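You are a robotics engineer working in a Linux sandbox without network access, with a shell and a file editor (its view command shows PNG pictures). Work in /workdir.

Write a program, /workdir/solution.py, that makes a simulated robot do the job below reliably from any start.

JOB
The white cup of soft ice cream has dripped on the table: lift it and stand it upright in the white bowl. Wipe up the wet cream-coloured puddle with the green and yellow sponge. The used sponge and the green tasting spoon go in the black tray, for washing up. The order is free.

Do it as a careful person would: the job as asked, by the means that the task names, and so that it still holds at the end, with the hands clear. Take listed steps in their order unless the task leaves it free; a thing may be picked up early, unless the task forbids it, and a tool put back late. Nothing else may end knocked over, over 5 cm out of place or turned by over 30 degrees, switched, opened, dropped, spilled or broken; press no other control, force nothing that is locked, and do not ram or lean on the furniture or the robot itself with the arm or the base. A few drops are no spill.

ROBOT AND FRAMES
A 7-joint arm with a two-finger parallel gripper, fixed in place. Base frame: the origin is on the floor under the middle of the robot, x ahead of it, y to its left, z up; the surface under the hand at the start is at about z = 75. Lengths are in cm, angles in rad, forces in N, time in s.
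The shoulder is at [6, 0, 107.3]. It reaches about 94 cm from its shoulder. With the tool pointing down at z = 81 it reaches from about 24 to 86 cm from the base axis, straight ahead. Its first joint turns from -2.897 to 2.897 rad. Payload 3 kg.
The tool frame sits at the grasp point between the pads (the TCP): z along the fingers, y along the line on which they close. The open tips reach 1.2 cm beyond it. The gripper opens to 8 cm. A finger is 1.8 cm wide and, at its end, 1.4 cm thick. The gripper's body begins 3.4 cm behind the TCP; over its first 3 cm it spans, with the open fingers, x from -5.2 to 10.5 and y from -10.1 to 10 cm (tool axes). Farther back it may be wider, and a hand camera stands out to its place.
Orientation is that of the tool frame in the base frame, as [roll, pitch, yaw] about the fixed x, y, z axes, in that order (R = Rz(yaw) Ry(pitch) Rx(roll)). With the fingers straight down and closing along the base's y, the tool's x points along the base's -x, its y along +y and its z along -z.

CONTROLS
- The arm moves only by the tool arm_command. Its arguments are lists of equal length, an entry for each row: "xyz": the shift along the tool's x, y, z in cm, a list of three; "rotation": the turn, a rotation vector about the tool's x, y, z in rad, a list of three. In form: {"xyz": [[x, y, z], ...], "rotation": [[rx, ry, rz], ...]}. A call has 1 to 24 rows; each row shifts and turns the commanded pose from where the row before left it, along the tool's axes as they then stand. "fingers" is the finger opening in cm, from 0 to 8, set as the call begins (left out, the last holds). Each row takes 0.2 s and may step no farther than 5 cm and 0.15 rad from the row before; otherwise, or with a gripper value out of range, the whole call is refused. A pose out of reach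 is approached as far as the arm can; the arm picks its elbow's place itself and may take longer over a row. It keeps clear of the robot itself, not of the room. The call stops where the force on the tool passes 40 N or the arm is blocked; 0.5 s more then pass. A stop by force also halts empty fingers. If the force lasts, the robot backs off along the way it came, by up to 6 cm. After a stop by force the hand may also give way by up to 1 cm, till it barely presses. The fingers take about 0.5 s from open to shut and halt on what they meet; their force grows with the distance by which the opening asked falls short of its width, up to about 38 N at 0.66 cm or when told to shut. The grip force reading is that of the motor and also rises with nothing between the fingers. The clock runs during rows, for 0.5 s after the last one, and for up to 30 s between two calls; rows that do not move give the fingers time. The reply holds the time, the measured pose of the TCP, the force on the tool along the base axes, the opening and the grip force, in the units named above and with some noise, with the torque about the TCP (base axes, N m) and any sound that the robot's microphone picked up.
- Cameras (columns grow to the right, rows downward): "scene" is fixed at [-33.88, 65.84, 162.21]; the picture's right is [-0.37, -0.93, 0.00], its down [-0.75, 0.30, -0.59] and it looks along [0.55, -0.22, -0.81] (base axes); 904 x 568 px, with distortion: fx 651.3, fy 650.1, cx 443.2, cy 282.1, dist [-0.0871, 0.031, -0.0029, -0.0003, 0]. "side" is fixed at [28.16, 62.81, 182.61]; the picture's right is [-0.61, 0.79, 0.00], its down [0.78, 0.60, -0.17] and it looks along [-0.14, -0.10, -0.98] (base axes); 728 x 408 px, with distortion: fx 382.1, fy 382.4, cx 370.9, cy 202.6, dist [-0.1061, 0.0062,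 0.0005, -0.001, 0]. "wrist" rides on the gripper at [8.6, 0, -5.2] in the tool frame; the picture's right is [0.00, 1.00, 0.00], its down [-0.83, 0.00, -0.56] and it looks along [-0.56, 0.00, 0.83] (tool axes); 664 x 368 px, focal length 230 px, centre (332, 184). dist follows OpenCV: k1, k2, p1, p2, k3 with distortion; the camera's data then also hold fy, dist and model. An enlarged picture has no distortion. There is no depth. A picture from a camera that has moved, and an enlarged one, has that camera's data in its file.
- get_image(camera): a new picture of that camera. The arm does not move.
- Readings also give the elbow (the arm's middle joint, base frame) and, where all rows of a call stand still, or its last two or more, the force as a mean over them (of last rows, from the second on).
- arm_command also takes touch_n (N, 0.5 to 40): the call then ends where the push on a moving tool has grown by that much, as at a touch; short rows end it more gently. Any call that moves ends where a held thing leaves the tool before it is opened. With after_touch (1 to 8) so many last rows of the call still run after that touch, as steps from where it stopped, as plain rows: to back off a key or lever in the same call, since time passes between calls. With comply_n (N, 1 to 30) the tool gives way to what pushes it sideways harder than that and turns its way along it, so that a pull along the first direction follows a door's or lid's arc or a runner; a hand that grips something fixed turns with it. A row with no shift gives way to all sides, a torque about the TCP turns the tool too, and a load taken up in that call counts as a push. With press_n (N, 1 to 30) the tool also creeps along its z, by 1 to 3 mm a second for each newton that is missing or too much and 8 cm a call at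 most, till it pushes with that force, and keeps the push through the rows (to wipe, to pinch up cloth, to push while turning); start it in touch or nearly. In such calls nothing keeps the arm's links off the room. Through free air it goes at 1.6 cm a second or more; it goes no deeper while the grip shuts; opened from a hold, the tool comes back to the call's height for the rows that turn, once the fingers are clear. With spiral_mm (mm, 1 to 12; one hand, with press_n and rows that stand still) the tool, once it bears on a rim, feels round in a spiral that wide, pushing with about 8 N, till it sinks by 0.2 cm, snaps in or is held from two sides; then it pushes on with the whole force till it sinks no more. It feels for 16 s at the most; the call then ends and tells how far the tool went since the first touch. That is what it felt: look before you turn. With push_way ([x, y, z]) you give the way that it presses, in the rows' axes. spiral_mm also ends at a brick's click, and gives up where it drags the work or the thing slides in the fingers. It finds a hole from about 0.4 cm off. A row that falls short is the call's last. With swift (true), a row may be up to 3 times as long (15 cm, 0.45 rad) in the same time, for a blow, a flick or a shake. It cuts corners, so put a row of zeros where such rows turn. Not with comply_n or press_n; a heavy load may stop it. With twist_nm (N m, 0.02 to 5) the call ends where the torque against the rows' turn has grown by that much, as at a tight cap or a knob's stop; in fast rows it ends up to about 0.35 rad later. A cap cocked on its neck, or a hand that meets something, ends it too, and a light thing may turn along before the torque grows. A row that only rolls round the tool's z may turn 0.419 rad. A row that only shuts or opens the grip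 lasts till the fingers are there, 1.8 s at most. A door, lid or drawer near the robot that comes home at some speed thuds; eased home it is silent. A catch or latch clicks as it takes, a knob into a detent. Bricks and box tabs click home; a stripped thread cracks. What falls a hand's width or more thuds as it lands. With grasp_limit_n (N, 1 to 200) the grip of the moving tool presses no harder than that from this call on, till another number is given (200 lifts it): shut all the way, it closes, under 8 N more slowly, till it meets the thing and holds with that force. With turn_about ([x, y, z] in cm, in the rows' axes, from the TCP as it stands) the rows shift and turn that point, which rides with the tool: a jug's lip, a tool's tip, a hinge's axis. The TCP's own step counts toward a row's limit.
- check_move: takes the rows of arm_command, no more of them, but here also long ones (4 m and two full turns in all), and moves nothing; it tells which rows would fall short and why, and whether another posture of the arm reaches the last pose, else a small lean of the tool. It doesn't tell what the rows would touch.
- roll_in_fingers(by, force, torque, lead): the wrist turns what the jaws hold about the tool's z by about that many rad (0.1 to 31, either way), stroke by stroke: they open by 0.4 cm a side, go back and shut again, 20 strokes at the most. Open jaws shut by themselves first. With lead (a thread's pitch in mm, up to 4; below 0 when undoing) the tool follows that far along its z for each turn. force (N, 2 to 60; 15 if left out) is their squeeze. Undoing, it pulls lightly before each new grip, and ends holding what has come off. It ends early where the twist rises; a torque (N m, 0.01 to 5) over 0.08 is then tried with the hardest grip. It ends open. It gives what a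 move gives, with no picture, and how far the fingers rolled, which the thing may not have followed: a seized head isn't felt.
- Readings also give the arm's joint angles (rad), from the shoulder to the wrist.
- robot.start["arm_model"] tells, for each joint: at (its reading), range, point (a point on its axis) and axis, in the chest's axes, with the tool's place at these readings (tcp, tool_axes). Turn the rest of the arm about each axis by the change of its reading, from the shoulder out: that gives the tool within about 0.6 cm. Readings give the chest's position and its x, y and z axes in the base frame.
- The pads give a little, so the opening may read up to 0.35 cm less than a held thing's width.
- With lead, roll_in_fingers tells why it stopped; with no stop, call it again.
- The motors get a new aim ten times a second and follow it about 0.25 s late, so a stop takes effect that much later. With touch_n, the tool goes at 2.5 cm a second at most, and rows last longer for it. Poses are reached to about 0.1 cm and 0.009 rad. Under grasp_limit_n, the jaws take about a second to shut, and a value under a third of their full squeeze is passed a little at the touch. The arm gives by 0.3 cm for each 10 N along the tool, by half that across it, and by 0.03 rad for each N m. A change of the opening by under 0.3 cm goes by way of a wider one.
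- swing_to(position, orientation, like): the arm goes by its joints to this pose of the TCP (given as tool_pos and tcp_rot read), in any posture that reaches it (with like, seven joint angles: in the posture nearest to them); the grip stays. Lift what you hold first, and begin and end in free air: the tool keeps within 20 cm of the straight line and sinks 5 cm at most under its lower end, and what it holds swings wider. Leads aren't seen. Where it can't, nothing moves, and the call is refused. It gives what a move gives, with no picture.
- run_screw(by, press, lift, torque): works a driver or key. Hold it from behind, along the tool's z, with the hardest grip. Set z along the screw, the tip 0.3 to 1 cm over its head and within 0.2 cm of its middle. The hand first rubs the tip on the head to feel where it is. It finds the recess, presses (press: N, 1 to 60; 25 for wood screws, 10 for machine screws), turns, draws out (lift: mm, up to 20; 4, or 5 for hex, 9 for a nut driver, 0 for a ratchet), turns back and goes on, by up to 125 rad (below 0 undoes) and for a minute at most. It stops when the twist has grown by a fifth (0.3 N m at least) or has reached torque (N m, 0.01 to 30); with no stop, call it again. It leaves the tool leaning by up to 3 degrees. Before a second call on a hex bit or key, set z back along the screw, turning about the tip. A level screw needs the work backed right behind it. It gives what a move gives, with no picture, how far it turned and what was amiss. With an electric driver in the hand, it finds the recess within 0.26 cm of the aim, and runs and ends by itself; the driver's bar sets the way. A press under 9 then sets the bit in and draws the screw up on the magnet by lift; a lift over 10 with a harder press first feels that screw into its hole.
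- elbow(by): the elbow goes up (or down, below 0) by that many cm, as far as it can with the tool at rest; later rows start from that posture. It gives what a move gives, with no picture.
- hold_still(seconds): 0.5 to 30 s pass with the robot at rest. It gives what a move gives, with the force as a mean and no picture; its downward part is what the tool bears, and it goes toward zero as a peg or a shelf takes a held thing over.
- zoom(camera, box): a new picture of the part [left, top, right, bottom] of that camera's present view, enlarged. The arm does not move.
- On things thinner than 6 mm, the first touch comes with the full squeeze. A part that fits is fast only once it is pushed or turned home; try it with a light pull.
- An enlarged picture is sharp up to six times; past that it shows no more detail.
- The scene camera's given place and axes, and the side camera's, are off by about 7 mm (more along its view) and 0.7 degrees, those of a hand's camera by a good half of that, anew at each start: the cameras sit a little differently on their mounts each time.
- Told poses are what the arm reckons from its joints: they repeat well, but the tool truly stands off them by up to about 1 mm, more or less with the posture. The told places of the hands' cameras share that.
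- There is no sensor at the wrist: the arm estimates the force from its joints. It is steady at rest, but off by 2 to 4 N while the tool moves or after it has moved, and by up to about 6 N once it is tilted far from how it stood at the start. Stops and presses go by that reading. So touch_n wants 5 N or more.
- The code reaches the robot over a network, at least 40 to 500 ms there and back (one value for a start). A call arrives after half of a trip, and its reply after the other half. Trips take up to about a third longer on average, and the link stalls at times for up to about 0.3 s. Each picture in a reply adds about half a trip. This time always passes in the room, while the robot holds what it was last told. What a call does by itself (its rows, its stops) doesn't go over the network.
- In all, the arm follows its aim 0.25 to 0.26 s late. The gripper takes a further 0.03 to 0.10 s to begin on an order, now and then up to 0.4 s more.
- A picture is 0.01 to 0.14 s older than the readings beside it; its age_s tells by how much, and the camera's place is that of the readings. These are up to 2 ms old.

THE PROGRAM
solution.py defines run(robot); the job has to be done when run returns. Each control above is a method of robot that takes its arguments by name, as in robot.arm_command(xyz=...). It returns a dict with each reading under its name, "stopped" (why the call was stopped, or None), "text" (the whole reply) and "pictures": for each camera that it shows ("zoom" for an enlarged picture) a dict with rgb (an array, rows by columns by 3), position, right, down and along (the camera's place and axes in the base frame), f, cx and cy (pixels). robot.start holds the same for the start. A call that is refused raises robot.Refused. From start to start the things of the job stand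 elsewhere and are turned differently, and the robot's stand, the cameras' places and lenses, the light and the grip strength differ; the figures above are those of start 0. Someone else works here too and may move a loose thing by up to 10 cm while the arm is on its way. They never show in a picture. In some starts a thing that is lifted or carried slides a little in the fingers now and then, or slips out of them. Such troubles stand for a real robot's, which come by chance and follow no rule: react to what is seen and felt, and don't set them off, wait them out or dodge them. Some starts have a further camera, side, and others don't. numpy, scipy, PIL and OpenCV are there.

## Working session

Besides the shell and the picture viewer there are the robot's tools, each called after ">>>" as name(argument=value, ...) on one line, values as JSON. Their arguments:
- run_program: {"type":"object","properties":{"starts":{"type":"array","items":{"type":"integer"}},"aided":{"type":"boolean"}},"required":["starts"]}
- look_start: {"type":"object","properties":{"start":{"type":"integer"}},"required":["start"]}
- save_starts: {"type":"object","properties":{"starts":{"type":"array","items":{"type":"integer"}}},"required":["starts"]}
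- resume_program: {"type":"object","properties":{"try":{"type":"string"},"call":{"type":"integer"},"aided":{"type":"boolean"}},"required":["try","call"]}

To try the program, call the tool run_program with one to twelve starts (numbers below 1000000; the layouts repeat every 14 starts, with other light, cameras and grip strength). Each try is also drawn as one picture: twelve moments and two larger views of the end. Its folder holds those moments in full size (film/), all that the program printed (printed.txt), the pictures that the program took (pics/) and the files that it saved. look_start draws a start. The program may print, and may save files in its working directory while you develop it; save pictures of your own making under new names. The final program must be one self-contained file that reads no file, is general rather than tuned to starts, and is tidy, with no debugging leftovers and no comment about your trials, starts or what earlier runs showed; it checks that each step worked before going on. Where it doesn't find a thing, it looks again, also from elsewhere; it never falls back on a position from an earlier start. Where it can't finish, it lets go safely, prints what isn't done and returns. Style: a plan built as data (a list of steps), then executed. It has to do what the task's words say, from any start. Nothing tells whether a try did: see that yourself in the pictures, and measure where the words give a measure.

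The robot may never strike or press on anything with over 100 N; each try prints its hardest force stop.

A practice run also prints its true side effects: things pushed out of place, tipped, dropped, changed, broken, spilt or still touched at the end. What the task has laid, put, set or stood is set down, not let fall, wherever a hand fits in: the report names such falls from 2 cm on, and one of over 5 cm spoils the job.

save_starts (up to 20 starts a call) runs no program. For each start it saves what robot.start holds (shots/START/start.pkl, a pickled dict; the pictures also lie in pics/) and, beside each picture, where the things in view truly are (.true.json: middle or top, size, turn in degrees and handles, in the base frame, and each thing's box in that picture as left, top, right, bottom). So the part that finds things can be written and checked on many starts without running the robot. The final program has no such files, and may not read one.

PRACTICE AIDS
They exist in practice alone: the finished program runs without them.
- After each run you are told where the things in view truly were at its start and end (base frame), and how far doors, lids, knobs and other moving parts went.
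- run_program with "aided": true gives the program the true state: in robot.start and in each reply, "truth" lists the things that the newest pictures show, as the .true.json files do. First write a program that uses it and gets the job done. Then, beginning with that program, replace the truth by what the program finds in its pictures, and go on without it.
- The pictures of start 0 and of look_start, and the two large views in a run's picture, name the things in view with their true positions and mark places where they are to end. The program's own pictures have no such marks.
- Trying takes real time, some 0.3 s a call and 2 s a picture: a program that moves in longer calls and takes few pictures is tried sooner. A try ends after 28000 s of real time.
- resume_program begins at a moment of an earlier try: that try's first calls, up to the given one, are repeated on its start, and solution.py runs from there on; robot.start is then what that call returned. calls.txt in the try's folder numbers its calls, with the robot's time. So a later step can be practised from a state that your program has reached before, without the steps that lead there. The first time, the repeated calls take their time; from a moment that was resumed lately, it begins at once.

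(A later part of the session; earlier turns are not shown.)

```bash
cd /workdir && cat parts/20_find.py parts/30_arm.py
```

```text
@dataclass
class Thing:
    """Where a thing is: the middle of its foot and the way it points."""
    at: np.ndarray
    yaw: float = 0.0
    radius: float = 0.0
    points: np.ndarray = None

    @property
    def pose(self):
        return Pose.upright(self.at, self.yaw)


def evidence(views, mask, grid, z):
    """A mask's mean over the views that see each cell of the plan at height z; 0 where none does."""
    total, count = 0, 0
    for view in views:
        values, seen = view.sample(getattr(view, mask), grid.at(z))
        total, count = total + values * seen, count + seen
    return (total / np.maximum(count, 1)).astype(np.float32)


def disc(radius, grid):
    size = 2 * int(round(radius / grid.step)) + 1
    return cv2.getStructuringElement(cv2.MORPH_ELLIPSE, (size, size))


def local(points, at, yaw):
    """Points in plan, along and across a thing."""
    offset = np.asarray(points)[..., :2] - at[:2]
    return offset @ heading(yaw)[:2], offset @ heading(yaw + np.pi / 2)[:2]


def outside(points, at, yaw, size):
    """How far points lie outside a box in plan; with no yaw, outside a disc."""
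    along, across = np.abs(local(points, at, yaw or 0.0))
    return np.hypot(along, across) - size[0] / 2 if yaw is None else np.maximum(along - size[0] / 2, across - size[1] / 2)


def fit_outline(plan, grid, size, margin, yaw=None, depth=np.inf):
    """For each cell, how well a box or disc there is filled, to this depth from its edge, and has a clear margin."""
    cells = Grid((0, 0), grid.step * int((np.hypot(*size[:2]) / 2 + margin[1]) / grid.step + 1), grid.step).xy
    out = outside(cells, np.zeros(2), yaw, size)
    inside, around = (out < 0) & (out > -depth), (out > margin[0]) & (out < margin[1])
    kernel = inside / inside.sum() - around / around.sum()
    return cv2.filter2D(plan, -1, kernel.astype(np.float32) / 2, borderType=cv2.BORDER_CONSTANT)


def peaks(score, grid, least, most=4, gap=4.0):
    """The places of a score's highest separate peaks."""
    score = score.copy()
    for _ in range(most):
        _, best, _, cell = cv2.minMaxLoc(score)
        if best < least:
            return
        yield grid.place(cell)
        cv2.circle(score, cell, int(gap / grid.step), -1, -1)


def blobs(mask, grid):
    """The points in plan of each connected part of a mask, largest first."""
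    count, labels, stats, _ = cv2.connectedComponentsWithStats(mask.astype(np.uint8))
    order = sorted(range(1, count), key=lambda k: -stats[k, cv2.CC_STAT_AREA])
    return [grid.xy[labels == k] for k in order[:12]]


def polar(view, image, middle, z, radii, angles):
    rays = np.stack([np.cos(angles), np.sin(angles), 0 * angles], -1)
    return view.sample(image, np.r_[middle[:2], z] + rays[:, None] * radii[:, None])


def fit_rim(view, middle, z, radius, thin, slack=0.2):
    """A level rim near a guess: a light ring with a dark gap inside it if thin, or else a light disc's edge.

    Returns its middle, its radius and the share of the circle in sight along which it shows.
    """
    angles, step = np.linspace(0, 2 * np.pi, 90, endpoint=False), 0.025
    image = view.tones[1] + 2 * view.warmth * (not thin)
    for reach, play in ((1.0, slack), (0.25, 0.1), (0.08, 0.04)):
        radii = radius + np.arange(-100, 101) * step
        light, seen = polar(view, image, middle, z, radii, angles)
        light = cv2.GaussianBlur(light, (0, 0), sigmaX=2, sigmaY=0.1)
        inner, outer = np.roll(light, 9 if thin else 5, 1), np.roll(light, -9 if thin else -5, 1)
        edge = (np.clip(light - inner, -0.1, 0.25) + np.clip(light - outer, -0.1, 0.15)) if thin else inner - outer
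        edge = np.tanh(edge / 0.3) * seen
        shifts = np.linspace(-reach, reach, 17)
        tries = np.array(list(product(shifts, shifts, np.linspace(-play, play, 7))))
        columns = 100 + np.rint(tries @ [np.cos(angles), np.sin(angles), 1 + 0 * angles] / step).astype(int)
        best = edge[np.arange(len(angles)), columns].sum(1).argmax()
        middle, radius = middle[:2] + tries[best, :2], radius + tries[best, 2]
    light, seen = polar(view, image, middle, z, radius + np.linspace(-0.35, 0.35, 15), angles)
    steps = light[:, 4:9] - light[:, :5] if thin else light[:, 3:8] - light[:, 7:12]
    lasting = np.min([np.roll(steps, k, 0) for k in range(-2, 3)], 0)    # specks and stripes don't follow the circle
    shows = lasting.max(1) > 0.03 if thin else (lasting.max(1) > 0.02) & (light[:, :4].min(1) > 0.9)
    return middle, radius, np.sum(shows & seen.all(1)) / max(seen.all(1).sum(), 0.55 * len(angles))


def find_cup(views, near, reach, table):
    """The cup of ice cream: a cream disc inside a thin white rim. Its yaw is the side where the swirl juts out."""
    grid = Grid(near, reach + 6, 0.3)
    score = fit_outline(evidence(views, "cream", grid, table + CUP_RIM + 0.9), grid, (5.4, 5.4), (1.2, 2.4))
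    found = []
    for guess in peaks(score, grid, 0.25):
        view = steepest(views, guess, table + CUP_RIM)
        middle, radius, share = fit_rim(view, guess, table + CUP_RIM, CUP_RADIUS, thin=True)
        if DBG:print('cup',guess,middle,round(radius,2),round(share,2),round(score.max(),2))
        if share > (0.55 if reach < NEARBY else 0.2):
            found.append((share, Thing(np.r_[middle, table], swirl_side(view, middle, table + CUP_RIM), radius)))
    return max(found, key=lambda pair: pair[0])[1] if found else None


def swirl_side(view, middle, z):
    """The direction in which the ice cream covers the rim and the dark gap inside it, seen from above."""
    angles = np.linspace(0, 2 * np.pi, 72, endpoint=False)
    light, _ = polar(view, view.tones[1], middle, z, CUP_RADIUS + np.linspace(-0.45, 0.3, 16), angles)
    warmth, _ = polar(view, view.warmth, middle, z, CUP_RADIUS + np.linspace(-0.05, 0.3, 8), angles)
    covered = light.min(1) + 4 * warmth.mean(1)
    return angles[np.argmax(sum(np.roll(covered, k) for k in range(-2, 3)))]


def steepest(views, at, z):
    """The view that has this place in sight from most nearly straight above."""
    def merit(view):
        ray = view.place - np.r_[at[:2], z]
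        seen = view.sample(view.clear, Grid(at, 4, 1).at(z))[1]
        return ray[2] / np.linalg.norm(ray) + 2 * seen.mean()
    return max(views, key=merit)


def find_bowl(views, near, reach, table):
    """The bowl: a light disc with a round edge of the bowl's size, or a thin ring where the cup shades its inside."""
    grid = Grid(near, reach + 8, 0.3)
    width = 2 * BOWL_RADIUS - 0.6
    score = fit_outline(evidence(views, "white_or_cream", grid, table + BOWL_RIM), grid, (width, width), (0.7, 2.0))
    found = []
    for guess, thin in product(peaks(score, grid, 0.3), (False, True)):
        middle, radius, share = fit_rim(steepest(views, guess, table), guess, table + BOWL_RIM, BOWL_RADIUS, thin)
        if DBG:print('bowl',guess,thin,middle,round(radius,2),round(share,2),round(score.max(),2))
        if share > 0.55 and abs(radius - BOWL_RADIUS) < 0.25:
            found.append((share - 0.2 * thin, Thing(np.r_[middle, table], 0.0, radius)))
    return max(found, key=lambda pair: pair[0])[1] if found else None


def find_tray(views, near, reach, table):
    """The tray: a black box of the tray's size, whose rim shows against the table on a long and a short side."""
    size, middle, yaws = np.subtract(TRAY_SIZE, 0.3), near[:2], np.radians(np.arange(0, 180, 4))
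    for span, step, filling in ((reach, 0.3, 0.7), (1.2, 0.12, 0.0)):
        grid = Grid(middle, span + 16, step)
        black, dark = (evidence(views, mask, grid, table + TRAY_SIZE[2] - 0.2) for mask in ("black", "dark"))
        black = cv2.morphologyEx(black, cv2.MORPH_OPEN, disc(1.0, grid))
        scores = np.array([fit_outline(dark, grid, size, (0.1, 0.9), yaw, 0.7)
                           + (filling and filling * fit_outline(black, grid, size, (0.3, 2.5), yaw)) for yaw in yaws])
        off = np.linalg.norm(grid.xy - middle, axis=2) / span
        best, row, column = np.unravel_index(np.argmax(scores - 0.02 * off - (off > 1)), scores.shape)
        middle, yaw = grid.xy[row, column], yaws[best]
        yaws = yaw + np.radians(np.arange(-3, 4))
    out = outside(grid.xy, middle, yaw, size)
    long_side = np.abs(local(grid.xy, middle, yaw)[1]) > size[1] / 2 - 0.8
    edges = [dark[side & (out < 0) & (out > -0.7)].mean() - dark[side & (out > 0.1) & (out < 0.9)].mean()
             for side in (long_side, ~long_side)]
    in_sight, filled = np.mean(np.abs(black[out < -0.5]) > 0.2), black[out < -0.5].mean()
    if DBG:print('tray',middle,*np.round(edges,2),round(in_sight,2),round(filled,2))
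    return Thing(np.r_[middle, table], yaw) if min(edges) > 0.12 and filled > max(0.8 * in_sight, 0.25) else None


def box_of(points):
    """The middle, length, width and yaw of the smallest box around points in plan."""
    middle, (length, width), degrees = cv2.minAreaRect(points.astype(np.float32))
    if length < width:
        length, width, degrees = width, length, degrees + 90
    return np.array(middle, float), length, width, np.radians(degrees)


def find_sponge(views, near, reach, table):
    """The sponge: a block that is green or yellow from its foot to its top."""
    grid = Grid(near, reach + 7, 0.1 if reach < NEARBY else 0.2)
    foot, top = (evidence(views, "green_or_yellow", grid, table + z) for z in (0.3, SPONGE_SIZE[2] - 0.1))
    solid = (top > 0) & (foot >= 0)
    for points in blobs(cv2.morphologyEx(solid.astype(np.uint8), cv2.MORPH_OPEN, disc(1.4, grid)), grid):
        middle, length, width, yaw = box_of(points)
        filled = len(points) * grid.step ** 2 / (length * width + 1e-6)
        if DBG:print('sponge',middle,round(length,2),round(width,2),round(filled,2))
        if abs(length - SPONGE_SIZE[0]) < 1.2 and abs(width - SPONGE_SIZE[1]) < 1.0 and filled > 0.8:
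            return Thing(np.r_[middle, table], yaw)
    return None


def find_spoon(views, near, reach, table):
    """The green spoon: straight, with a thin handle and a wider head, to which its yaw points."""
    grid = Grid(near, reach + 7, 0.08 if reach < NEARBY else 0.15)
    green = (evidence(views, "green", grid, table + 0.35) > 0).astype(np.uint8)
    green &= 1 - cv2.dilate(cv2.erode(green, disc(1.9, grid)), disc(2.3, grid))
    for points in blobs(cv2.morphologyEx(green, cv2.MORPH_CLOSE, disc(0.4, grid)), grid):
        if len(points) * grid.step ** 2 < 5:
            break
        axis = np.linalg.eigh(np.cov(points.T))[1][:, 1]
        along, across = local(points, points.mean(0), np.arctan2(axis[1], axis[0]))
        low, high = along.min(), along.max()
        ends = [np.ptp(across[along < low + 3]), np.ptp(across[along > high - 3])]
        if DBG:print('spoon',points.mean(0),round(high-low,2),np.array(ends),round(np.ptp(across),2))
        if abs(high - low - SPOON_SIZE[0]) < 1.3 and np.ptp(across) < 3.4 and min(ends) < 0.72 * max(ends):
            axis, middle = axis * np.sign(ends[1] - ends[0]), points.mean(0) + axis * (low + high) / 2
            return Thing(np.r_[middle, table], np.arctan2(axis[1], axis[0]))
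    return None


def find_puddle(views, near, reach, table):
    """The puddle: the largest solid cream patch that lies flat on the table; a dry stain is small and patchy."""
    grid = Grid(near, reach + 6, 0.15)
    cream = (evidence(views, "cream", grid, table + 0.1) > 0.25).astype(np.uint8)
    outlines, _ = cv2.findContours(cream, cv2.RETR_EXTERNAL, cv2.CHAIN_APPROX_NONE)
    cv2.drawContours(cream, outlines, -1, 1, -1)
    for points in blobs(cv2.morphologyEx(cream, cv2.MORPH_OPEN, disc(0.6, grid)), grid):
        middle, radius = cv2.minEnclosingCircle(points.astype(np.float32))
        if DBG:print('puddle',np.array(middle),round(radius,2),round(len(points) * grid.step ** 2,1))
        if len(points) * grid.step ** 2 > 14 and radius < 8:
            return Thing(np.r_[middle, table], 0.0, radius, points)
    return None


def find_film(view, puddle):
    """The points of the puddle's place that still have its tint."""
    grid = Grid(puddle.at, puddle.radius + 3, 0.15)
    warmth, seen = view.sample(view.warmth, grid.at(puddle.at[2]))
    inside = np.linalg.norm(grid.xy - puddle.at[:2], axis=2) < puddle.radius + 0.3
    if seen[inside].mean() < 0.9:
        raise Setback("the puddle's place is out of sight")
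    tinted = (cv2.medianBlur(warmth, 5) - np.median(warmth[seen & ~inside]) > 0.022) & inside & seen
    if DBG:print('film',round(seen[inside].mean(),2),(np.percentile(cv2.medianBlur(warmth, 5)[inside&seen],[50,90,99])-np.median(warmth[seen & ~inside]))*100)
    return grid.xy[cv2.morphologyEx(tinted.astype(np.uint8), cv2.MORPH_OPEN, disc(0.5, grid)) > 0]


def find_others(views, near, reach, table, known):
    """Other light things that stand as high as cups do."""
    grid = Grid(near, reach, 0.3)
    white = evidence(views, "white", grid, table + 6.5)
    for thing in known:
        white[np.linalg.norm(grid.xy - thing.at[:2], axis=2) < thing.radius + 1.5] = -1
    round_patch = disc(CUP_RADIUS, grid).astype(np.float32)
    score = cv2.filter2D((white > 0.2).astype(np.float32), -1, round_patch / round_patch.sum())
    return [Thing(np.r_[at, table], 0.0, CUP_RADIUS + 0.5) for at in peaks(score, grid, 0.25, most=12, gap=6.5)]


def hand_axes(side, tilt=0.0, towards=None):
    """The hand with its camera on this side and its fingers tilted from straight down, by default to that side."""
    down = np.column_stack([heading(side), np.cross(-UP, heading(side)), -UP])
    return turn(np.cross(heading(side if towards is None else towards), UP) * tilt) @ down


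def fingers(opening):
    """The corners of each finger in the tool's frame."""
    outline = ((0, TIP), (1.4, TIP), (0, PALM), (2.7, PALM))
    return [np.array([[x, side * (opening / 2 + y), z] for x in (-1, 1) for y, z in outline]) for side in (-1, 1)]


HAND_BODY = np.vstack([block((-5.2, 5.2), (-10.2, 10.2), (PALM - 5, PALM)), block((5.2, 11), (-3, 3), (PALM - 4, PALM))])


@dataclass
class Obstacle:
    """An upright box with rounded corners: half its straight sides, the corners' radius and its top's z."""
    at: np.ndarray
    yaw: float
    half: tuple
    radius: float
    top: float

    def distance(self, points):
        along, across = np.abs(local(points, self.at, self.yaw))
        beside = np.hypot(np.maximum(along - self.half[0], 0), np.maximum(across - self.half[1], 0)) - self.radius
        above = points[:, 2] - self.top
        return np.hypot(np.maximum(beside, 0), np.maximum(above, 0)) + np.minimum(np.maximum(beside, above), 0)


class Arm:
    """The arm's kinematics, to choose postures and to foresee how it follows a path."""

    def __init__(self, start):
        model, chest = start["arm_model"], np.array(start["chest position"])
        self.zero, self.limits = np.array(model["at"]), np.array(model["range"]) + [0.06, -0.06]
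        self.limits[3, 0] = 0.55    # short of the stretched elbow
        self.points, self.axes = np.array(model["point"]) + chest, np.array(model["axis"])
        self.axes /= np.linalg.norm(self.axes, axis=1, keepdims=True)
        self.tool = Pose(np.array(model["tcp"]) + chest, Rotation.from_matrix(np.transpose(model["tool_axes"])).as_matrix())
        self.shoulder = self.points[0]

    def bearing(self, at):
        return np.arctan2(at[1] - self.shoulder[1], at[0] - self.shoulder[0])

    def forward(self, joints):
        """The tool's pose, and each joint's point and axis."""
        axes, shift, points, directions = np.eye(3), np.zeros(3), [], []
        for point, axis, own in zip(self.points, self.axes, turn(self.axes * (joints - self.zero)[:, None])):
            points.append(axes @ point + shift)
            directions.append(axes @ axis)
            shift, axes = shift + axes @ (point - own @ point), axes @ own
        return Pose(axes @ self.tool.at + shift, axes @ self.tool.axes), np.array(points), np.array(directions)

    def solve(self, goal, joints, elbow_up=False, rounds=8):
        """The joints nearest to the given ones that bring the tool to the goal, or None."""
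        for _ in range(rounds):
            pose, points, directions = self.forward(joints)
            error = np.r_[(goal.at - pose.at) / 30, Rotation.from_matrix(goal.axes @ pose.axes.T).as_rotvec()]
            if np.abs(error).max() < 1e-3:
                return joints
            jacobian = np.vstack([np.cross(directions, pose.at - points).T / 30, directions.T])
            jacobian[:, 2] *= not elbow_up
            change = jacobian.T @ np.linalg.solve(jacobian @ jacobian.T + 1e-4 * np.eye(6), error)
            joints = np.clip(joints + change * min(1, 0.4 / np.abs(change).max()), *self.limits.T)
        return None

    def posture(self, goal):
        """Joints with the elbow up that bring the tool to the goal, or None."""
        bearing = self.bearing(goal.at)
        side = np.arctan2(goal.axes[0, 1], -goal.axes[1, 1])
        sideways = goal.axes[:, 2] @ heading(bearing + np.pi / 2)
        for roll in (1.5 * sideways, 3.0 * sideways):
            last = wrapped(bearing + np.pi - side - roll / 2 - self.limits[6].mean()) + self.limits[6].mean()
            joints = self.solve(goal, np.array([bearing, 0.5, 0.0, 1.9, roll, 0.6, last]), elbow_up=True, rounds=25)
            if joints is not None:
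                return joints
        return None

    def follow(self, joints, path):
        """The joints along a path of poses, or None where the arm would run out of reach or twist itself."""
        pose, track = self.forward(joints)[0], []
        for goal in path:
            for pose in pose.way_to(goal, 3.0, 0.15):
                before, joints = joints, self.solve(pose, joints)
                if joints is None or np.abs(joints - before).max() > 0.5 or abs(joints[2]) > 1.1:
                    return None
                track.append(joints)
        return track

    def clearance(self, track, obstacles, table, opening=WIDEST, load=()):
        """The least distance of hand, load, wrist and forearm from the obstacles, and of the wrist from the table."""
        hand, balls = [], []
        shape = np.vstack([HAND_BODY, *fingers(opening), *load])
        for joints in track:
            pose, points, _ = self.forward(joints)
            hand.append(pose.outward(shape))
            balls += [pose.outward(np.array([0, 0, -14.0])), points[6], *np.linspace(points[4], points[3], 4)]
        hand, balls = np.vstack(hand), np.array(balls)
        return min([balls[:, 2].min() - 6.5 - table]
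                   + [min(o.distance(hand).min(), o.distance(balls).min() - 6.5) for o in obstacles])


class Hand:
    """The robot's controls, in terms of poses."""

    def __init__(self, robot):
        self.robot, self.state, self.camera_fix = robot, robot.start, np.zeros(6)

    @property
    def pose(self):
        return Pose(np.array(self.state["tool_pos"]), Rotation.from_euler("xyz", self.state["tcp_rot"]).as_matrix())

    @property
    def joints(self):
        return np.array(self.state["joint angles"])

    @property
    def opening(self):
        return self.state["opening"]

    @property
    def squeeze(self):
        return self.state["finger_force"]

    def command(self, control, **arguments):
        """Returns why the arm stopped early, or None."""
        try:
            self.state = control(**arguments)
        except self.robot.Refused as refusal:
            raise Setback(str(refusal)) from refusal
        if DBG:dbg_move(self,{k:v for k,v in arguments.items() if k not in('xyz','rotation','position','orientation','like','push_way')} if 'xyz' in arguments else 'swing')
        return self.state["stopped"]

    def rows(self, poses, **options):
        """Go through closely spaced poses; returns why the arm stopped early, or None."""
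        steps = [a.inverse @ b for a, b in zip([self.pose] + poses, poses)]
        for first in range(0, len(steps), 24):
            part = steps[first:first + 24]
            stopped = self.command(self.robot.arm_command, xyz=[step.at.tolist() for step in part], **options,
                                   rotation=[Rotation.from_matrix(step.axes).as_rotvec().tolist() for step in part])
            if stopped:
                return stopped
        return None

    def path(self, goals, step, turn_step=0.14):
        poses = [self.pose]
        for goal in goals:
            poses += poses[-1].way_to(goal, step, turn_step)
        return poses[1:]

    def move(self, *goals, step=3.5, turn_step=0.14, exact=False, **options):
        """Go straight from goal to goal."""
        stopped = self.rows(self.path(goals, step, turn_step), **options)
        miss = np.linalg.norm(self.pose.at - goals[-1].at)
        if stopped or miss > 2.0:
            raise Setback(stopped or "the arm fell short of its goal")
        if exact and miss > 0.15:
            self.move(goals[-1])

    def feel_down(self, z, step):
        """Creep down to this height at most; returns whether something ended it sooner."""
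        return self.rows(self.path([self.pose.raised(z - self.pose.at[2])], step), touch_n=5) is not None

    def swing(self, goal, joints):
        stopped = self.command(self.robot.swing_to, position=goal.at.tolist(), like=joints.tolist(),
                               orientation=Rotation.from_matrix(goal.axes).as_euler("xyz").tolist())
        if stopped:
            raise Setback(stopped)

    def rest(self, **options):
        self.rows([self.pose] * 4, **options)

    def grip(self, opening, force=200):
        self.rest(fingers=opening, grasp_limit_n=force)

    def look(self, camera="wrist", hidden=()):
        picture = self.robot.get_image(camera=camera)["pictures"][camera]
        if camera != "wrist":
            return View(picture, hidden=hidden)
        own = [self.pose.outward(corners * [1.2, 1, 1] + [0, 0, 0.2]) for corners in fingers(self.opening)]
        return View(picture, self.camera_fix, [*own, *hidden])
```

```bash
cd /workdir && cat parts/40_job.py
```

```text
FINDERS = {"cup": find_cup, "bowl": find_bowl, "spoon": find_spoon, "sponge": find_sponge,
           "tray": find_tray, "puddle": find_puddle}
OUTLINES = {  # as obstacles: half the straight sides, the corners' radius and the height
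    "cup": ((0, 0), CUP_RADIUS + 0.2, CUP_TOP), "bowl": ((0, 0), BOWL_RADIUS, BOWL_RIM + 0.1),
    "spoon": ((4.2, 0), 1.2, 0.8), "sponge": ((4.0, 2.5), 0.5, 3.5), "tray": ((11, 6.5), 1.5, TRAY_SIZE[2])}
BODIES = {"cup": rings((2.5, 0), (3.0, 3.5), (CUP_RADIUS + 0.1, CUP_RIM), (3.4, 9.5), (2.2, CUP_TOP)),
          "spoon": slab(SPOON_SIZE), "sponge": slab(np.add(SPONGE_SIZE, 0.4))}


@dataclass(frozen=True)
class Grip:
    """The fingers' opening before the grip, the one asked for in it, its force, and the readings that show a hold."""
    opening: float
    shut: float
    force: float
    widths: tuple


GRIPS = {"cup": Grip(WIDEST, 6.1, 12, (6.25, 7.3)),    # never shut far enough to pinch the ice cream
         "spoon": Grip(3.0, 0.0, 20, (0.3, 1.9)), "sponge": Grip(WIDEST, 0.0, 15, (1.0, 5.7))}


@dataclass
class Hold:
    """A thing in the hand: its pose in the tool's frame, and where it stood."""
    name: str
    pose: Pose
    origin: Pose

    def hand_for(self, place):
        """The hand's pose that puts the thing in this place."""
        return place @ self.pose.inverse

    @property
    def body(self):
        return self.pose.outward(BODIES[self.name])


class Job:
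    """What is known of the table, and the ways to look and to move that all steps share."""

    def __init__(self, robot):
        self.hand, self.arm = Hand(robot), Arm(robot.start)
        self.table, self.things, self.others = TABLE_HEIGHT, {}, []
        self.middle = self.hold = self.view = self.wet = None
        self.calibrated = False

    def obstacles(self, *without):
        """All that stands on the table, but for the things named."""
        standing = [(thing, OUTLINES[name]) for name, thing in self.things.items() if name in OUTLINES and name not in without]
        standing += [(thing, ((0, 0), thing.radius, CUP_RIM + 0.3)) for thing in self.others]
        return [Obstacle(t.at, t.yaw, half, radius, t.at[2] + top) for t, (half, radius, top) in standing]

    def clearance(self, track, *without, hold=None, opening=WIDEST):
        if hold:
            opening = GRIPS[hold.name].widths[1]
            return self.arm.clearance(track, self.obstacles(hold.name, *without), self.table, opening, [hold.body])
        return self.arm.clearance(track, self.obstacles(*without), self.table, opening)

    def tray_margin(self, points):
        """How far these points lie inside the tray's walls."""
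        along, across = np.abs(local(points, self.things["tray"].at, self.things["tray"].yaw))
        return min(TRAY_SIZE[0] / 2 - along.max(), TRAY_SIZE[1] / 2 - across.max()) - TRAY_WALL

    def level(self, name, at):
        """The height of what a thing in this place stands on."""
        if name == "cup" and "bowl" in self.things and apart(at, self.things["bowl"].at) < 3:
            return self.table + BOWL_FLOOR
        if name in BODIES and "tray" in self.things and self.tray_margin([at]) > 0:
            return self.table + TRAY_FLOOR
        return self.table

    def rise(self, height):
        """Bring the tool straight up to at least this height over the table."""
        if self.hand.pose.at[2] < self.table + height - 0.5:
            self.hand.move(self.hand.pose.at_least(self.table + height))

    def travel(self, goal, joints):
        """Take the empty hand to a pose in free air, over whatever stands in between."""
        if len(self.hand.pose.way_to(goal, 3, 0.2)) == 1:
            return self.hand.move(goal)
        for height in (0, 18, 24, 32):
            ends = [pose.at_least(self.table + height) for pose in (self.hand.pose, goal)]
            up, down = self.arm.follow(self.hand.joints, ends[:1]), self.arm.follow(joints, ends[1:])
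            if not (up and down):
                continue
            track = np.linspace(up[-1], down[-1], 12)
            lowest = min(self.arm.forward(q)[0].at[2] for q in track)
            if lowest > self.table + 7 and self.clearance(track) > 3:
                self.rise(height)
                self.hand.swing(ends[1], down[-1])
                if ends[1].at[2] > goal.at[2]:
                    self.hand.move(goal)
                return
        raise Setback("no clear way for the arm")

    def way(self, hold, joints, goal, *without):
        """The start and end of the lowest clear crossing by which a held thing gets over a pose and down to it."""
        for height in CARRYING_HEIGHTS:
            ends = [pose.raised(max(self.table + height - (pose @ hold.pose).at[2], 0))
                    for pose in (self.arm.forward(joints)[0], goal)]
            up = self.arm.follow(joints, ends[:1])
            across = up and self.arm.follow(up[-1], ends[1:])
            down = across and self.arm.follow(across[-1], [goal])
            if not down or self.clearance(down, *without, hold=hold) < 0.3:
                return None
            if self.clearance(across, hold=hold) > 1.2:
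                return ends
        return None

    def carry(self, goals, *without):
        """Bring the held thing over the first of these hand poses that it can get down to; returns that pose."""
        for goal in goals:
            ends = self.way(self.hold, self.hand.joints, goal, *without)
            if ends:
                for end in ends:
                    self.lug(end)
                return goal
        raise Setback(f"no clear way for the {self.hold.name}")

    def lug(self, *goals, step=1.5, **options):
        """Move with a load, and see that it is still there."""
        self.hand.move(*goals, step=step, turn_step=0.1, **options)
        if not self.holding():
            raise Setback(f"the {self.hold.name} slipped out")

    def holding(self):
        least, most = GRIPS[self.hold.name].widths if self.hold else (0, 0)
        return least < self.hand.opening < most and self.hand.squeeze > 3

    def look(self):
        """A picture from the hand, less what its load covers."""
        self.view = self.hand.look(hidden=[self.hand.pose.outward(self.hold.body)] if self.hold else [])
        return self.view

    def look_down_on(self, at, height=29):
        """A picture from straight above a place, with the camera this high over the table."""
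        bearing = self.arm.bearing(at)
        if self.hold:    # the place shows ahead of the load
            sides = self.hand.pose.yaw + np.array([0, 0.8, -0.8, 1.6, -1.6, 2.4, -2.4])
            eye = np.r_[at[:2], self.table + 24]
            self.carry(Pose(eye + 4 * heading(side) - hand_axes(side) @ CAMERA, hand_axes(side)) for side in sides)
            return self.look()
        for back, (offset, tilt) in product((0, 6, 12), ((-0.8, 0.6), (-1.4, 0.6), (0.0, 0.6), (-1.4, 0.0))):
            axes = hand_axes(bearing + offset, tilt)
            goal = Pose(np.r_[at[:2], self.table + height] - back * heading(bearing) - axes @ CAMERA, axes)
            joints = self.arm.posture(goal)
            if joints is not None and self.clearance([joints]) > 2.5:
                self.travel(goal, joints)
                return self.look()
        raise Setback("no place to look from")

    def spot(self, name, views, near, reach):
        """Where these views show a thing, or None."""
        if name == "puddle" and "cup" in self.things:
            cup = self.things["cup"].pose.outward(BODIES["cup"])
            views = [View(view.picture, view.fix, [*view.hidden, cup]) for view in views]
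        thing = FINDERS[name](views, near, reach, self.level(name, near) if reach < NEARBY else self.table)
        if DBG:print('FOUND',name,len(views),thing and (thing.at,round(np.degrees(thing.yaw)),round(float(thing.radius),2)),dbg_err(self,name,thing))
        if thing:
            thing.at[2] = self.level(name, thing.at)
        return thing

    def notice_moves(self):
        """Note the new place of any thing that the last picture shows to have been moved."""
        for name, known in self.things.items():
            if name in OUTLINES and not (self.hold and self.hold.name == name) and apart(known.at, self.view.place) < 27:
                seen = self.spot(name, [self.view], known.at, 12)
                if seen and apart(seen.at, known.at) > 2.5:
                    self.things[name] = seen

    def overviews(self):
        """Pictures of the whole table: from the fixed cameras, then from the hand, from one place after another."""
        for camera in sorted(set(self.hand.robot.start["pictures"]) - {"wrist"}):
            yield self.hand.look(camera)
        bearing = self.arm.bearing(self.middle)
        for shift in [0] + [18 * heading(bearing + k * np.pi / 2) for k in range(4)]:
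            yield self.look_down_on(self.middle + shift, 42)

    def guesses(self, name):
        """Places where a thing may be, its last one first."""
        if name in self.things:
            yield self.things[name].at
        for view in self.overviews():
            rough = self.spot(name, [view], self.middle, 45)
            if rough:
                yield rough.at

    def locate(self, name):
        """Find a thing with the empty hand, and see it from straight above."""
        for at in self.guesses(name):
            for _ in range(3):
                thing = self.spot(name, [self.look_down_on(at)], at, 16)
                if not thing:
                    break
                self.things[name] = thing
                if apart(thing.at, at) < 3:
                    return thing
                at = thing.at
        raise Setback(f"the {name} is nowhere to be seen")

    def known(self, name):
        return self.things.get(name) or self.locate(name)


def survey(job, _):
    """Look the table over from several sides, calibrate the hand camera on it and find the things."""
    hand, scene = job.hand, job.hand.look("scene")
    aim = scene.on_level(scene.centre, job.table)[0]
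    rough = [thing.at for name in OUTLINES if (thing := job.spot(name, [scene], aim, 55))]
    job.middle = np.mean(rough, 0) if len(rough) > 2 else aim
    bearing = job.arm.bearing(job.middle)
    out = np.clip(apart(job.middle, job.arm.shoulder), 50, 65)
    views = []
    for side, tilt, back, height in SURVEY:
        at = np.r_[(job.arm.shoulder + (out - back) * heading(bearing))[:2], job.table + height]
        goal = Pose(at, hand_axes(bearing + side, tilt))
        if not views:
            hand.move(Pose(at, hand.pose.axes), fingers=WIDEST)
        joints = job.arm.posture(goal)
        if joints is not None:
            job.travel(goal, joints)
        views.append(hand.look())
    hand.camera_fix, job.table, agreeing = calibrate(views, job.middle, TABLE_HEIGHT)
    if DBG:print('CAL',hand.camera_fix.round(5).tolist(),job.table,agreeing)
    job.calibrated = agreeing > 80
    views = [View(view.picture, hand.camera_fix, view.hidden) for view in views]
    for name in FINDERS:
        thing = job.spot(name, views, job.middle, 45)
        if thing:
            job.things[name] = thing
    for name in FINDERS:
        with suppress(Setback):
            job.known(name)
    light_things = [job.things[name] for name in ("cup", "bowl", "puddle") if name in job.things]
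    job.others = find_others(views, job.middle, 45, job.table, light_things)
    if DBG:print('OTHERS',[o.at[:2] for o in job.others])
```

```bash
cd /workdir && cat parts/50_steps.py; cat dev.py; cat lg.sh sub.py
```

```text
def cup_grasps(job, cup):
    """Tilted grasps just under the cup's rim, the deepest first. The palm stays clear of the swirl."""
    bearing, grasps = job.arm.bearing(cup.at), []
    for offset, tilt in product(np.radians(np.arange(0, -171, -10)), np.radians([50, 44])):
        axes = hand_axes(bearing + offset, tilt)
        from_swirl = abs(wrapped(bearing + offset + np.pi - cup.yaw))
        room = np.interp(np.degrees(from_swirl), [0, 20, 60, 90], [4.2, 4.15, 3.4, 2.9]) + 0.35
        grasp = Pose(cup.at + (CUP_RIM - 0.2) * UP - axes @ [0.6, 0, room + PALM], axes)
        hold = Hold("cup", grasp.inverse @ Pose.upright(cup.at, bearing + offset), Pose.upright(cup.at, bearing + offset))
        grasps.append((room + 0.1 * abs(offset + 0.9) - 0.3 * tilt, grasp, hold))
    return [(grasp, hold) for _, grasp, hold in sorted(grasps, key=lambda entry: entry[0])]


def sides_along(job, thing):
    """The two ways to line the hand up with a long thing; first the one that leaves the wrist more room to turn."""
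    easiest = job.arm.bearing(thing.at) + np.pi - job.arm.limits[6].mean()
    return sorted((thing.yaw, thing.yaw + np.pi), key=lambda side: abs(wrapped(side - easiest)))


def spoon_grasps(job, spoon):
    """Grasps from above across the spoon's handle, with the fingertips on the table."""
    for along, side in product((0.3, -1.0, -2.5), sides_along(job, spoon)):
        grasp = Pose(spoon.at + along * heading(spoon.yaw) + TIP * UP, hand_axes(side))
        yield grasp, Hold("spoon", grasp.inverse @ spoon.pose, spoon.pose)


def sponge_grasps(job, sponge):
    """Grasps from above across the sponge's width, leaning outward only as far as the reach demands."""
    bearing = job.arm.bearing(sponge.at)
    for lean, side in product(np.radians([0, 5, 10, 15, 20]), sides_along(job, sponge)):
        grasp = Pose(sponge.at + 2.6 * UP, hand_axes(side, lean, bearing))
        squared = Pose(grasp.at, hand_axes(side, lean * np.cos(bearing - side)))    # the pads square it up
        yield grasp, Hold("sponge", squared.inverse @ sponge.pose, sponge.pose)


def bowl_places(job):
    """The middle of the bowl's floor, with the hand coming from one side or another."""
    bowl = job.things["bowl"]
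    for offset in np.radians([-40, -30, -55, -20, -70, -10, -90, 0]):
        yield Pose.upright(bowl.at + BOWL_FLOOR * UP, job.arm.bearing(bowl.at) + offset)


def tray_places(job, name, wanted):
    """Free places across the tray; first those nearest to the wanted distance from its middle towards its far end."""
    tray = job.things["tray"]
    outward = tray.yaw + np.pi * (np.cos(tray.yaw - job.arm.bearing(tray.at)) < 0)
    held = job.hand.pose @ job.hold.pose if job.hold else job.things[name].pose
    yaws = sorted((tray.yaw + np.pi / 2, tray.yaw - np.pi / 2), key=lambda yaw: -heading(yaw) @ held.axes[:, 0])
    for along, yaw in product(sorted(np.arange(-8, 8.1, 0.5), key=lambda along: abs(along - wanted)), yaws):
        place = Pose.upright(tray.at + along * heading(outward) + TRAY_FLOOR * UP, yaw)
        body = place.outward(BODIES[name])
        if job.tray_margin(body) > 1.0 and min(o.distance(body).min() for o in job.obstacles(name, "tray")) > 1.0:
            yield place


@dataclass(frozen=True)
class Handling:
    """How a thing is taken and where it goes."""
    grasps: Callable
    target: str
    places: Callable


HANDLING = {"cup": Handling(cup_grasps, "bowl", bowl_places),
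            "spoon": Handling(spoon_grasps, "tray", lambda job: tray_places(job, "spoon", 7.5)),
            "sponge": Handling(sponge_grasps, "tray", lambda job: tray_places(job, "sponge", -1.0))}


def plan_grasp(job, name):
    """The best grasp from which the arm can also take the thing where it goes: pose, hold and the posture above it."""
    handling = HANDLING[name]
    for grasp, hold in handling.grasps(job, job.things[name]):
        joints = job.arm.posture(grasp)
        above = joints is not None and job.arm.follow(joints, [grasp.raised(HOVER)])
        resting_on = [handling.target] if name != "cup" and hold.origin.at[2] > job.table else []
        if not above or job.clearance([joints], name, *resting_on, opening=GRIPS[name].opening) < 0.3:
            continue
        if any(job.way(hold, joints, hold.hand_for(place), handling.target) for place in islice(handling.places(job), 8)):
            return grasp, hold, above[-1]
    raise Setback(f"no grasp of the {name} will do")


def drift_of(job, name, needed=True):
    """Look at a thing from where the hand is; returns the small move from its noted place to its seen one."""
    known = job.things[name]
    seen = job.spot(name, [job.look()], known.at, 14)
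    if not seen and needed:
        raise Setback(f"the {name} isn't where it was")
    job.things[name] = seen = seen or known
    twist = 0.0 if name == "cup" else wrapped(2 * (seen.yaw - known.yaw)) / 2
    if apart(seen.at, known.at) > 1.2 or abs(twist) > 0.2:
        raise Setback(f"the {name} has been moved")
    return Pose.upright(seen.at, twist) @ Pose.upright(-known.at, 0.0)


def take(job, name):
    """Close in on a thing, looking at it on the way, then grip it and lift it."""
    hand, grip = job.hand, GRIPS[name]
    job.locate(name)
    job.notice_moves()
    grasp, hold, joints = plan_grasp(job, name)
    job.travel(grasp.raised(HOVER), joints)
    grasp = drift_of(job, name) @ grasp
    hand.move(grasp.raised(4), step=2, fingers=grip.opening)
    closer = drift_of(job, name) @ grasp
    if name == "cup" or apart(closer.at, grasp.at) > 0.7:    # flat things show too much aslant from here to better the aim
        grasp = closer
    hand.move(grasp.raised(0.5 if name == "spoon" else 0), step=2, exact=True)
    drift_of(job, name, needed=False)
    if name == "spoon" and hand.feel_down(grasp.at[2] - 0.4, 0.05):
        hand.move(hand.pose.raised(0.06))
    hand.grip(grip.shut, grip.force)
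    job.hold, hold.origin = hold, Pose.upright(job.things[name].at, hold.origin.yaw)
    if not job.holding():
        raise Setback(f"the fingers missed the {name}")
    job.lug(hand.pose.raised(CARRYING_HEIGHTS[0]), step=0.6)
    if DBG:dbg_pic(job)


def measure_cup_in_hand(job):
    """See by its rim, from straight above, whether the cup has slid in the fingers."""
    hand = job.hand.pose
    rim = (hand @ job.hold.pose).at + CUP_RIM * UP
    middle, _, share = fit_rim(View(job.view.picture, job.view.fix), rim, rim[2], CUP_RADIUS, thin=True, slack=0.45)
    if DBG:print('INHAND',middle-rim[:2],round(_,2),round(share,2))
    if share > 0.5:
        job.hold.pose = job.hold.pose.moved(np.r_[middle - rim[:2], 0] @ hand.axes)


def bring_near(job, handling):
    """Carry the held thing to where its target shows beside it, and see that the target hasn't been moved."""
    for _ in range(4):
        known = job.things[handling.target]
        goals = [job.hold.hand_for(place) for place in handling.places(job)]
        if handling.target == "bowl":
            short, height, slack = 11, CARRYING_HEIGHTS[0] - BOWL_FLOOR, 0.8
        else:
            short, height, slack = 0, 7.5, 1.3
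        job.carry(goal.moved(height * UP + short * np.cross(goal.axes[:, 1], UP)) for goal in goals)
        seen = job.spot(handling.target, [job.look()], known.at, 14)
        if not seen:
            job.lug(job.hand.pose.raised(8))
            seen = job.spot(handling.target, [job.look()], known.at, 18)
        if not seen:
            raise Setback(f"the {handling.target} isn't where it was")
        if apart(seen.at, known.at) < slack and abs(wrapped(2 * (seen.yaw - known.yaw))) < 0.3:
            return
        job.things[handling.target] = seen
    raise Setback(f"the {handling.target} doesn't stay put")


def release(job):
    """Open the fingers and draw them back and up."""
    hand, opening = job.hand, GRIPS[job.hold.name].opening if job.hold else WIDEST
    job.hold = None
    hand.grip(opening)
    back = hand.pose.moved(-2 * hand.pose.axes[:, 2])
    hand.move(back, back.raised(HOVER - 2).at_least(job.table + CUP_TOP + 3), step=2)


def set_down(job, goal):
    """Lower the held thing to this pose of the hand until it bears, and let go of it."""
    hand, name = job.hand, job.hold.name
    job.lug(goal.raised(min(hand.pose.at[2] - goal.at[2], 4.5)))
    met = hand.feel_down(goal.at[2] + 0.8, 0.3) or hand.feel_down(goal.at[2] - 1.3, 0.09)
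    if not job.holding():
        raise Setback(f"the {name} slipped out")
    if not met or hand.pose.at[2] > goal.at[2] + 1.8:
        raise Setback(f"the {name} didn't come to bear where it should")
    place = hand.pose @ job.hold.pose
    job.things[name] = Thing(np.r_[place.at[:2], job.level(name, place.at)], place.yaw)
    release(job)


def put_away(job, name):
    """Take a thing, unless it is in the hand already, and set it down where it goes."""
    handling = HANDLING[name]
    if not job.hold:
        job.locate(handling.target)
        take(job, name)
    bring_near(job, handling)
    if name == "cup":
        measure_cup_in_hand(job)
    set_down(job, job.carry((job.hold.hand_for(place) for place in handling.places(job)), handling.target))


def wiping_lanes(job):
    """The corners of rectangles round which the sponge covers the wet patch broadside, without meeting anything.

    First come those that overrun the patch most, keep the most room and turn the hand least.
    """
    hold, middle = job.hold, np.r_[job.wet.mean(0), job.table]
    now = (job.hand.pose @ hold.pose).yaw
    shape, obstacles = np.vstack([HAND_BODY, hold.body]), job.obstacles("sponge")
    ends, sides = (1.5, 0.7), (3.5, 1.0, -1.0)
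    options = product(np.radians(np.arange(-165, 181, 15)), (2.0, 0.8), ends, ends, sides, sides)
    for twist, room, back, front, right, left in sorted(options, key=lambda o: -np.dot(np.r_[abs(o[0]), o[1:]], [-0.3, 0.8, 1, 1, 0.3, 0.3])):
        along, across = local(job.wet, middle, now + twist)
        lanes = min(along.min() + SPONGE_SIZE[0] / 2 - back, 0), max(along.max() - SPONGE_SIZE[0] / 2 + front, 0)
        span = across.min() - right, across.max() + left
        frame = Pose.upright(middle, now + twist)
        spots = [[hold.hand_for(frame @ Pose.upright(np.array([x, y, 0]), 0.0)) for y in np.linspace(*span, 7)] for x in lanes]
        swept = np.vstack([pose.outward(shape) for lane in spots for pose in lane])
        if all(o.distance(swept).min() > room for o in obstacles):
            corners = [lane[end] for lane in spots for end in (0, -1)]
            if job.arm.follow(job.hand.joints, [corners[0].raised(5), *corners]) and job.way(hold, job.hand.joints, corners[0]):
                yield corners


def wipe(job, name):
    """Rub the sponge to and fro over what is wet, lane by lane."""
    hand, puddle = job.hand, job.known("puddle")
    if not job.hold:
        job.known("tray")
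        take(job, name)
    if job.wet is None:
        job.wet = puddle.points
    job.look_down_on(puddle.at)
    job.notice_moves()
    corners = next(wiping_lanes(job), None)
    if not corners:
        raise Setback("no room to wipe")
    job.carry(corners[:1])
    job.lug(corners[0].raised(0.8))
    pressing = dict(press_n=WIPING_FORCE, push_way=(-UP @ hand.pose.axes).tolist())
    hand.rest(**pressing)
    for lane in (corners[:2], corners[2:]) * 2:
        job.lug(*(corner.raised(hand.pose.at[2] - corner.at[2]) for corner in (*lane, lane[0])), step=1.0, **pressing)
        if hand.pose.at[2] < job.table + TIP + 0.25:
            raise Setback("the sponge has slid in the fingers")
    job.lug(hand.pose.raised(3))


def cup_in_bowl(job, name):
    cup = job.locate(name)
    bowl = job.spot("bowl", [job.view], cup.at, 8)
    if bowl:
        job.things["bowl"] = bowl
    return bool(bowl) and apart(cup.at, bowl.at) < 1.0


def in_tray(job, name):
    if job.hold:
        return False
    job.locate("tray")
    thing = job.spot(name, [job.view], job.things["tray"].at, 16) or job.locate(name)
    job.things[name] = thing
    return job.tray_margin(thing.pose.outward(BODIES[name])) > -0.5


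def table_dry(job, _):
    puddle = job.known("puddle")
    film = find_film(job.look_down_on(puddle.at), puddle)
    if len(film):
        job.wet = film
    return not len(film)


@dataclass(frozen=True)
class Step:
    """A piece of the job: the thing it needs in the hand, how it is done and how to see that it holds."""
    words: str
    thing: str
    do: Callable
    holds: Callable


PLAN = [
    Step("look the table over", None, survey, lambda job, _: job.calibrated),
    Step("stand the cup in the bowl", "cup", put_away, cup_in_bowl),
    Step("put the spoon in the tray", "spoon", put_away, in_tray),
    Step("wipe up the puddle", "sponge", wipe, table_dry),
    Step("put the sponge in the tray", "sponge", put_away, in_tray)]


def let_go(job):
    """Empty the hand safely: what it still holds goes back where it stood, or else straight down."""
    hand = job.hand
    hand.rest()
    if job.holding():
        try:
            return set_down(job, job.carry([job.hold.hand_for(job.hold.origin)], HANDLING[job.hold.name].target))
        except Setback:
            if job.holding():
                hand.feel_down(job.table + TIP, 0.15)
    if job.hold:
        job.things[job.hold.name].at[:2] = (hand.pose @ job.hold.pose).at[:2]
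    if hand.pose.at[2] < job.table + CUP_TOP + 3 or hand.opening < WIDEST - 0.5:
        release(job)


def attempt(job, step, action):
    """Do or check a step. After a setback the hand is left empty and clear."""
    try:
        if job.hold and job.hold.name != step.thing:
            let_go(job)
        return action(job, step.thing)
    except Setback as setback:
        print(f"Setback in '{step.words}': {setback}")
        if DBG:log('SETBACK',setback)
        if DBG:dbg_pic(job)
        with suppress(Setback):
            let_go(job)
        return False


def run(robot):
    """Work through the plan, and go over it again until a whole round finds nothing left to do."""
    job, holds = Job(robot), {}
    for _ in range(ROUNDS):
        settled = True
        for step in PLAN:
            if DBG:log('=====',step.words,holds.get(step))
            holds[step] = step in holds and attempt(job, step, step.holds)
            for _ in range(ATTEMPTS):
                if not holds[step]:
                    settled = False
                    attempt(job, step, step.do)
                    holds[step] = attempt(job, step, step.holds)
        if settled:
            break
    with suppress(Setback):
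        if job.hold:
            let_go(job)
        job.rise(25)
    undone = [step.words for step in PLAN if not holds[step]]
    print("Not done: " + "; ".join(undone) if undone else "The job is done.")




import pickle
np.set_printoptions(precision=2,suppress=True,linewidth=190)
DBG=False
LOG=open('log.txt','w')
def log(*a):print(*a,file=LOG,flush=True)
def dbg_move(h,o):
    s=h.state;tr=''
    for t in s.get('truth',[]):
        if t['name'] in WATCH and (t['name']!='tasting spoon' or t['centre'][0]<56):
            k=(t['centre'],t.get('tilt'),t.get('yaw'))
            if WATCH[t['name']]!=k:WATCH[t['name']]=k;tr+=f" {t['name'].split()[-1]}{t['centre']}t{t.get('tilt')}y{t.get('yaw')}"+(str([c[2] for c in t['corners']]) if 'corners' in t else '')
    extra=[l for l in s['text'].split('\n') if l.split(':')[0] not in('time_s','tool_pos','tcp_rot','contact_force','ft_torque','opening','finger_force','joint angles','elbow',"joints allow a turn about the tool's z of",'chest position','chest axes')]
    log(f"{s['time_s']:5.1f}",s['tool_pos'],'q',np.round(s['joint angles'],1).tolist(),'F',s['contact_force'],'o',s['opening'],s['finger_force'],o or '',tr,*[e[:330] for e in extra])
WATCH=dict.fromkeys(['small white ice cream cup','sundae bowl','tasting spoon','serving tray','sponge'])
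def dbg_pic(job,w=90,wrist=False):
    h=job.hand;wrist and h.look();v=View(h.robot.start['pictures']['scene']);u=v.pixels(h.pose.at+[0,0,1])
    u=np.clip(u,[w,w*.63],[903-w,567-w*.63]);h.robot.zoom(camera='scene',box=[int(u[0]-w),int(u[1]-w*.63),int(u[0]+w),int(u[1]+w*.63)])
NAMES={'cup':'small white ice cream cup','bowl':'sundae bowl','spoon':'tasting spoon','sponge':'sponge','tray':'serving tray'}
def dbg_err(job,name,thing):
    t=WATCH.get(NAMES.get(name))
    return f'err {thing.at[0]-t[0][0]:+.2f} {thing.at[1]-t[0][1]:+.2f}' if t and thing else ''
#!/bin/bash
# lg.sh RUN : log without finder candidates
grep -v '^cup \[\|^bowl \[\|^sponge \[\|^spoon \[\|^puddle \[' runs/$1*/log.txt | sed 's/ mean force.*//; s/tNoneyNone//; s/array//; s/ q \[[^]]*\]//' | cut -c1-${2:-200}
def sub(p,*pairs):
    p='/workdir/parts/'+p;s=open(p).read()
    for a,b in pairs:
        assert s.count(a)==1,(p,a,s.count(a))
        s=s.replace(a,b)
    open(p,'w').write(s)
def between(p,a,b,new):
    p='/workdir/parts/'+p;s=open(p).read();i=s.index(a);j=s.index(b,i) if b else len(s)
    open(p,'w').write(s[:i]+new+s[j:])
```

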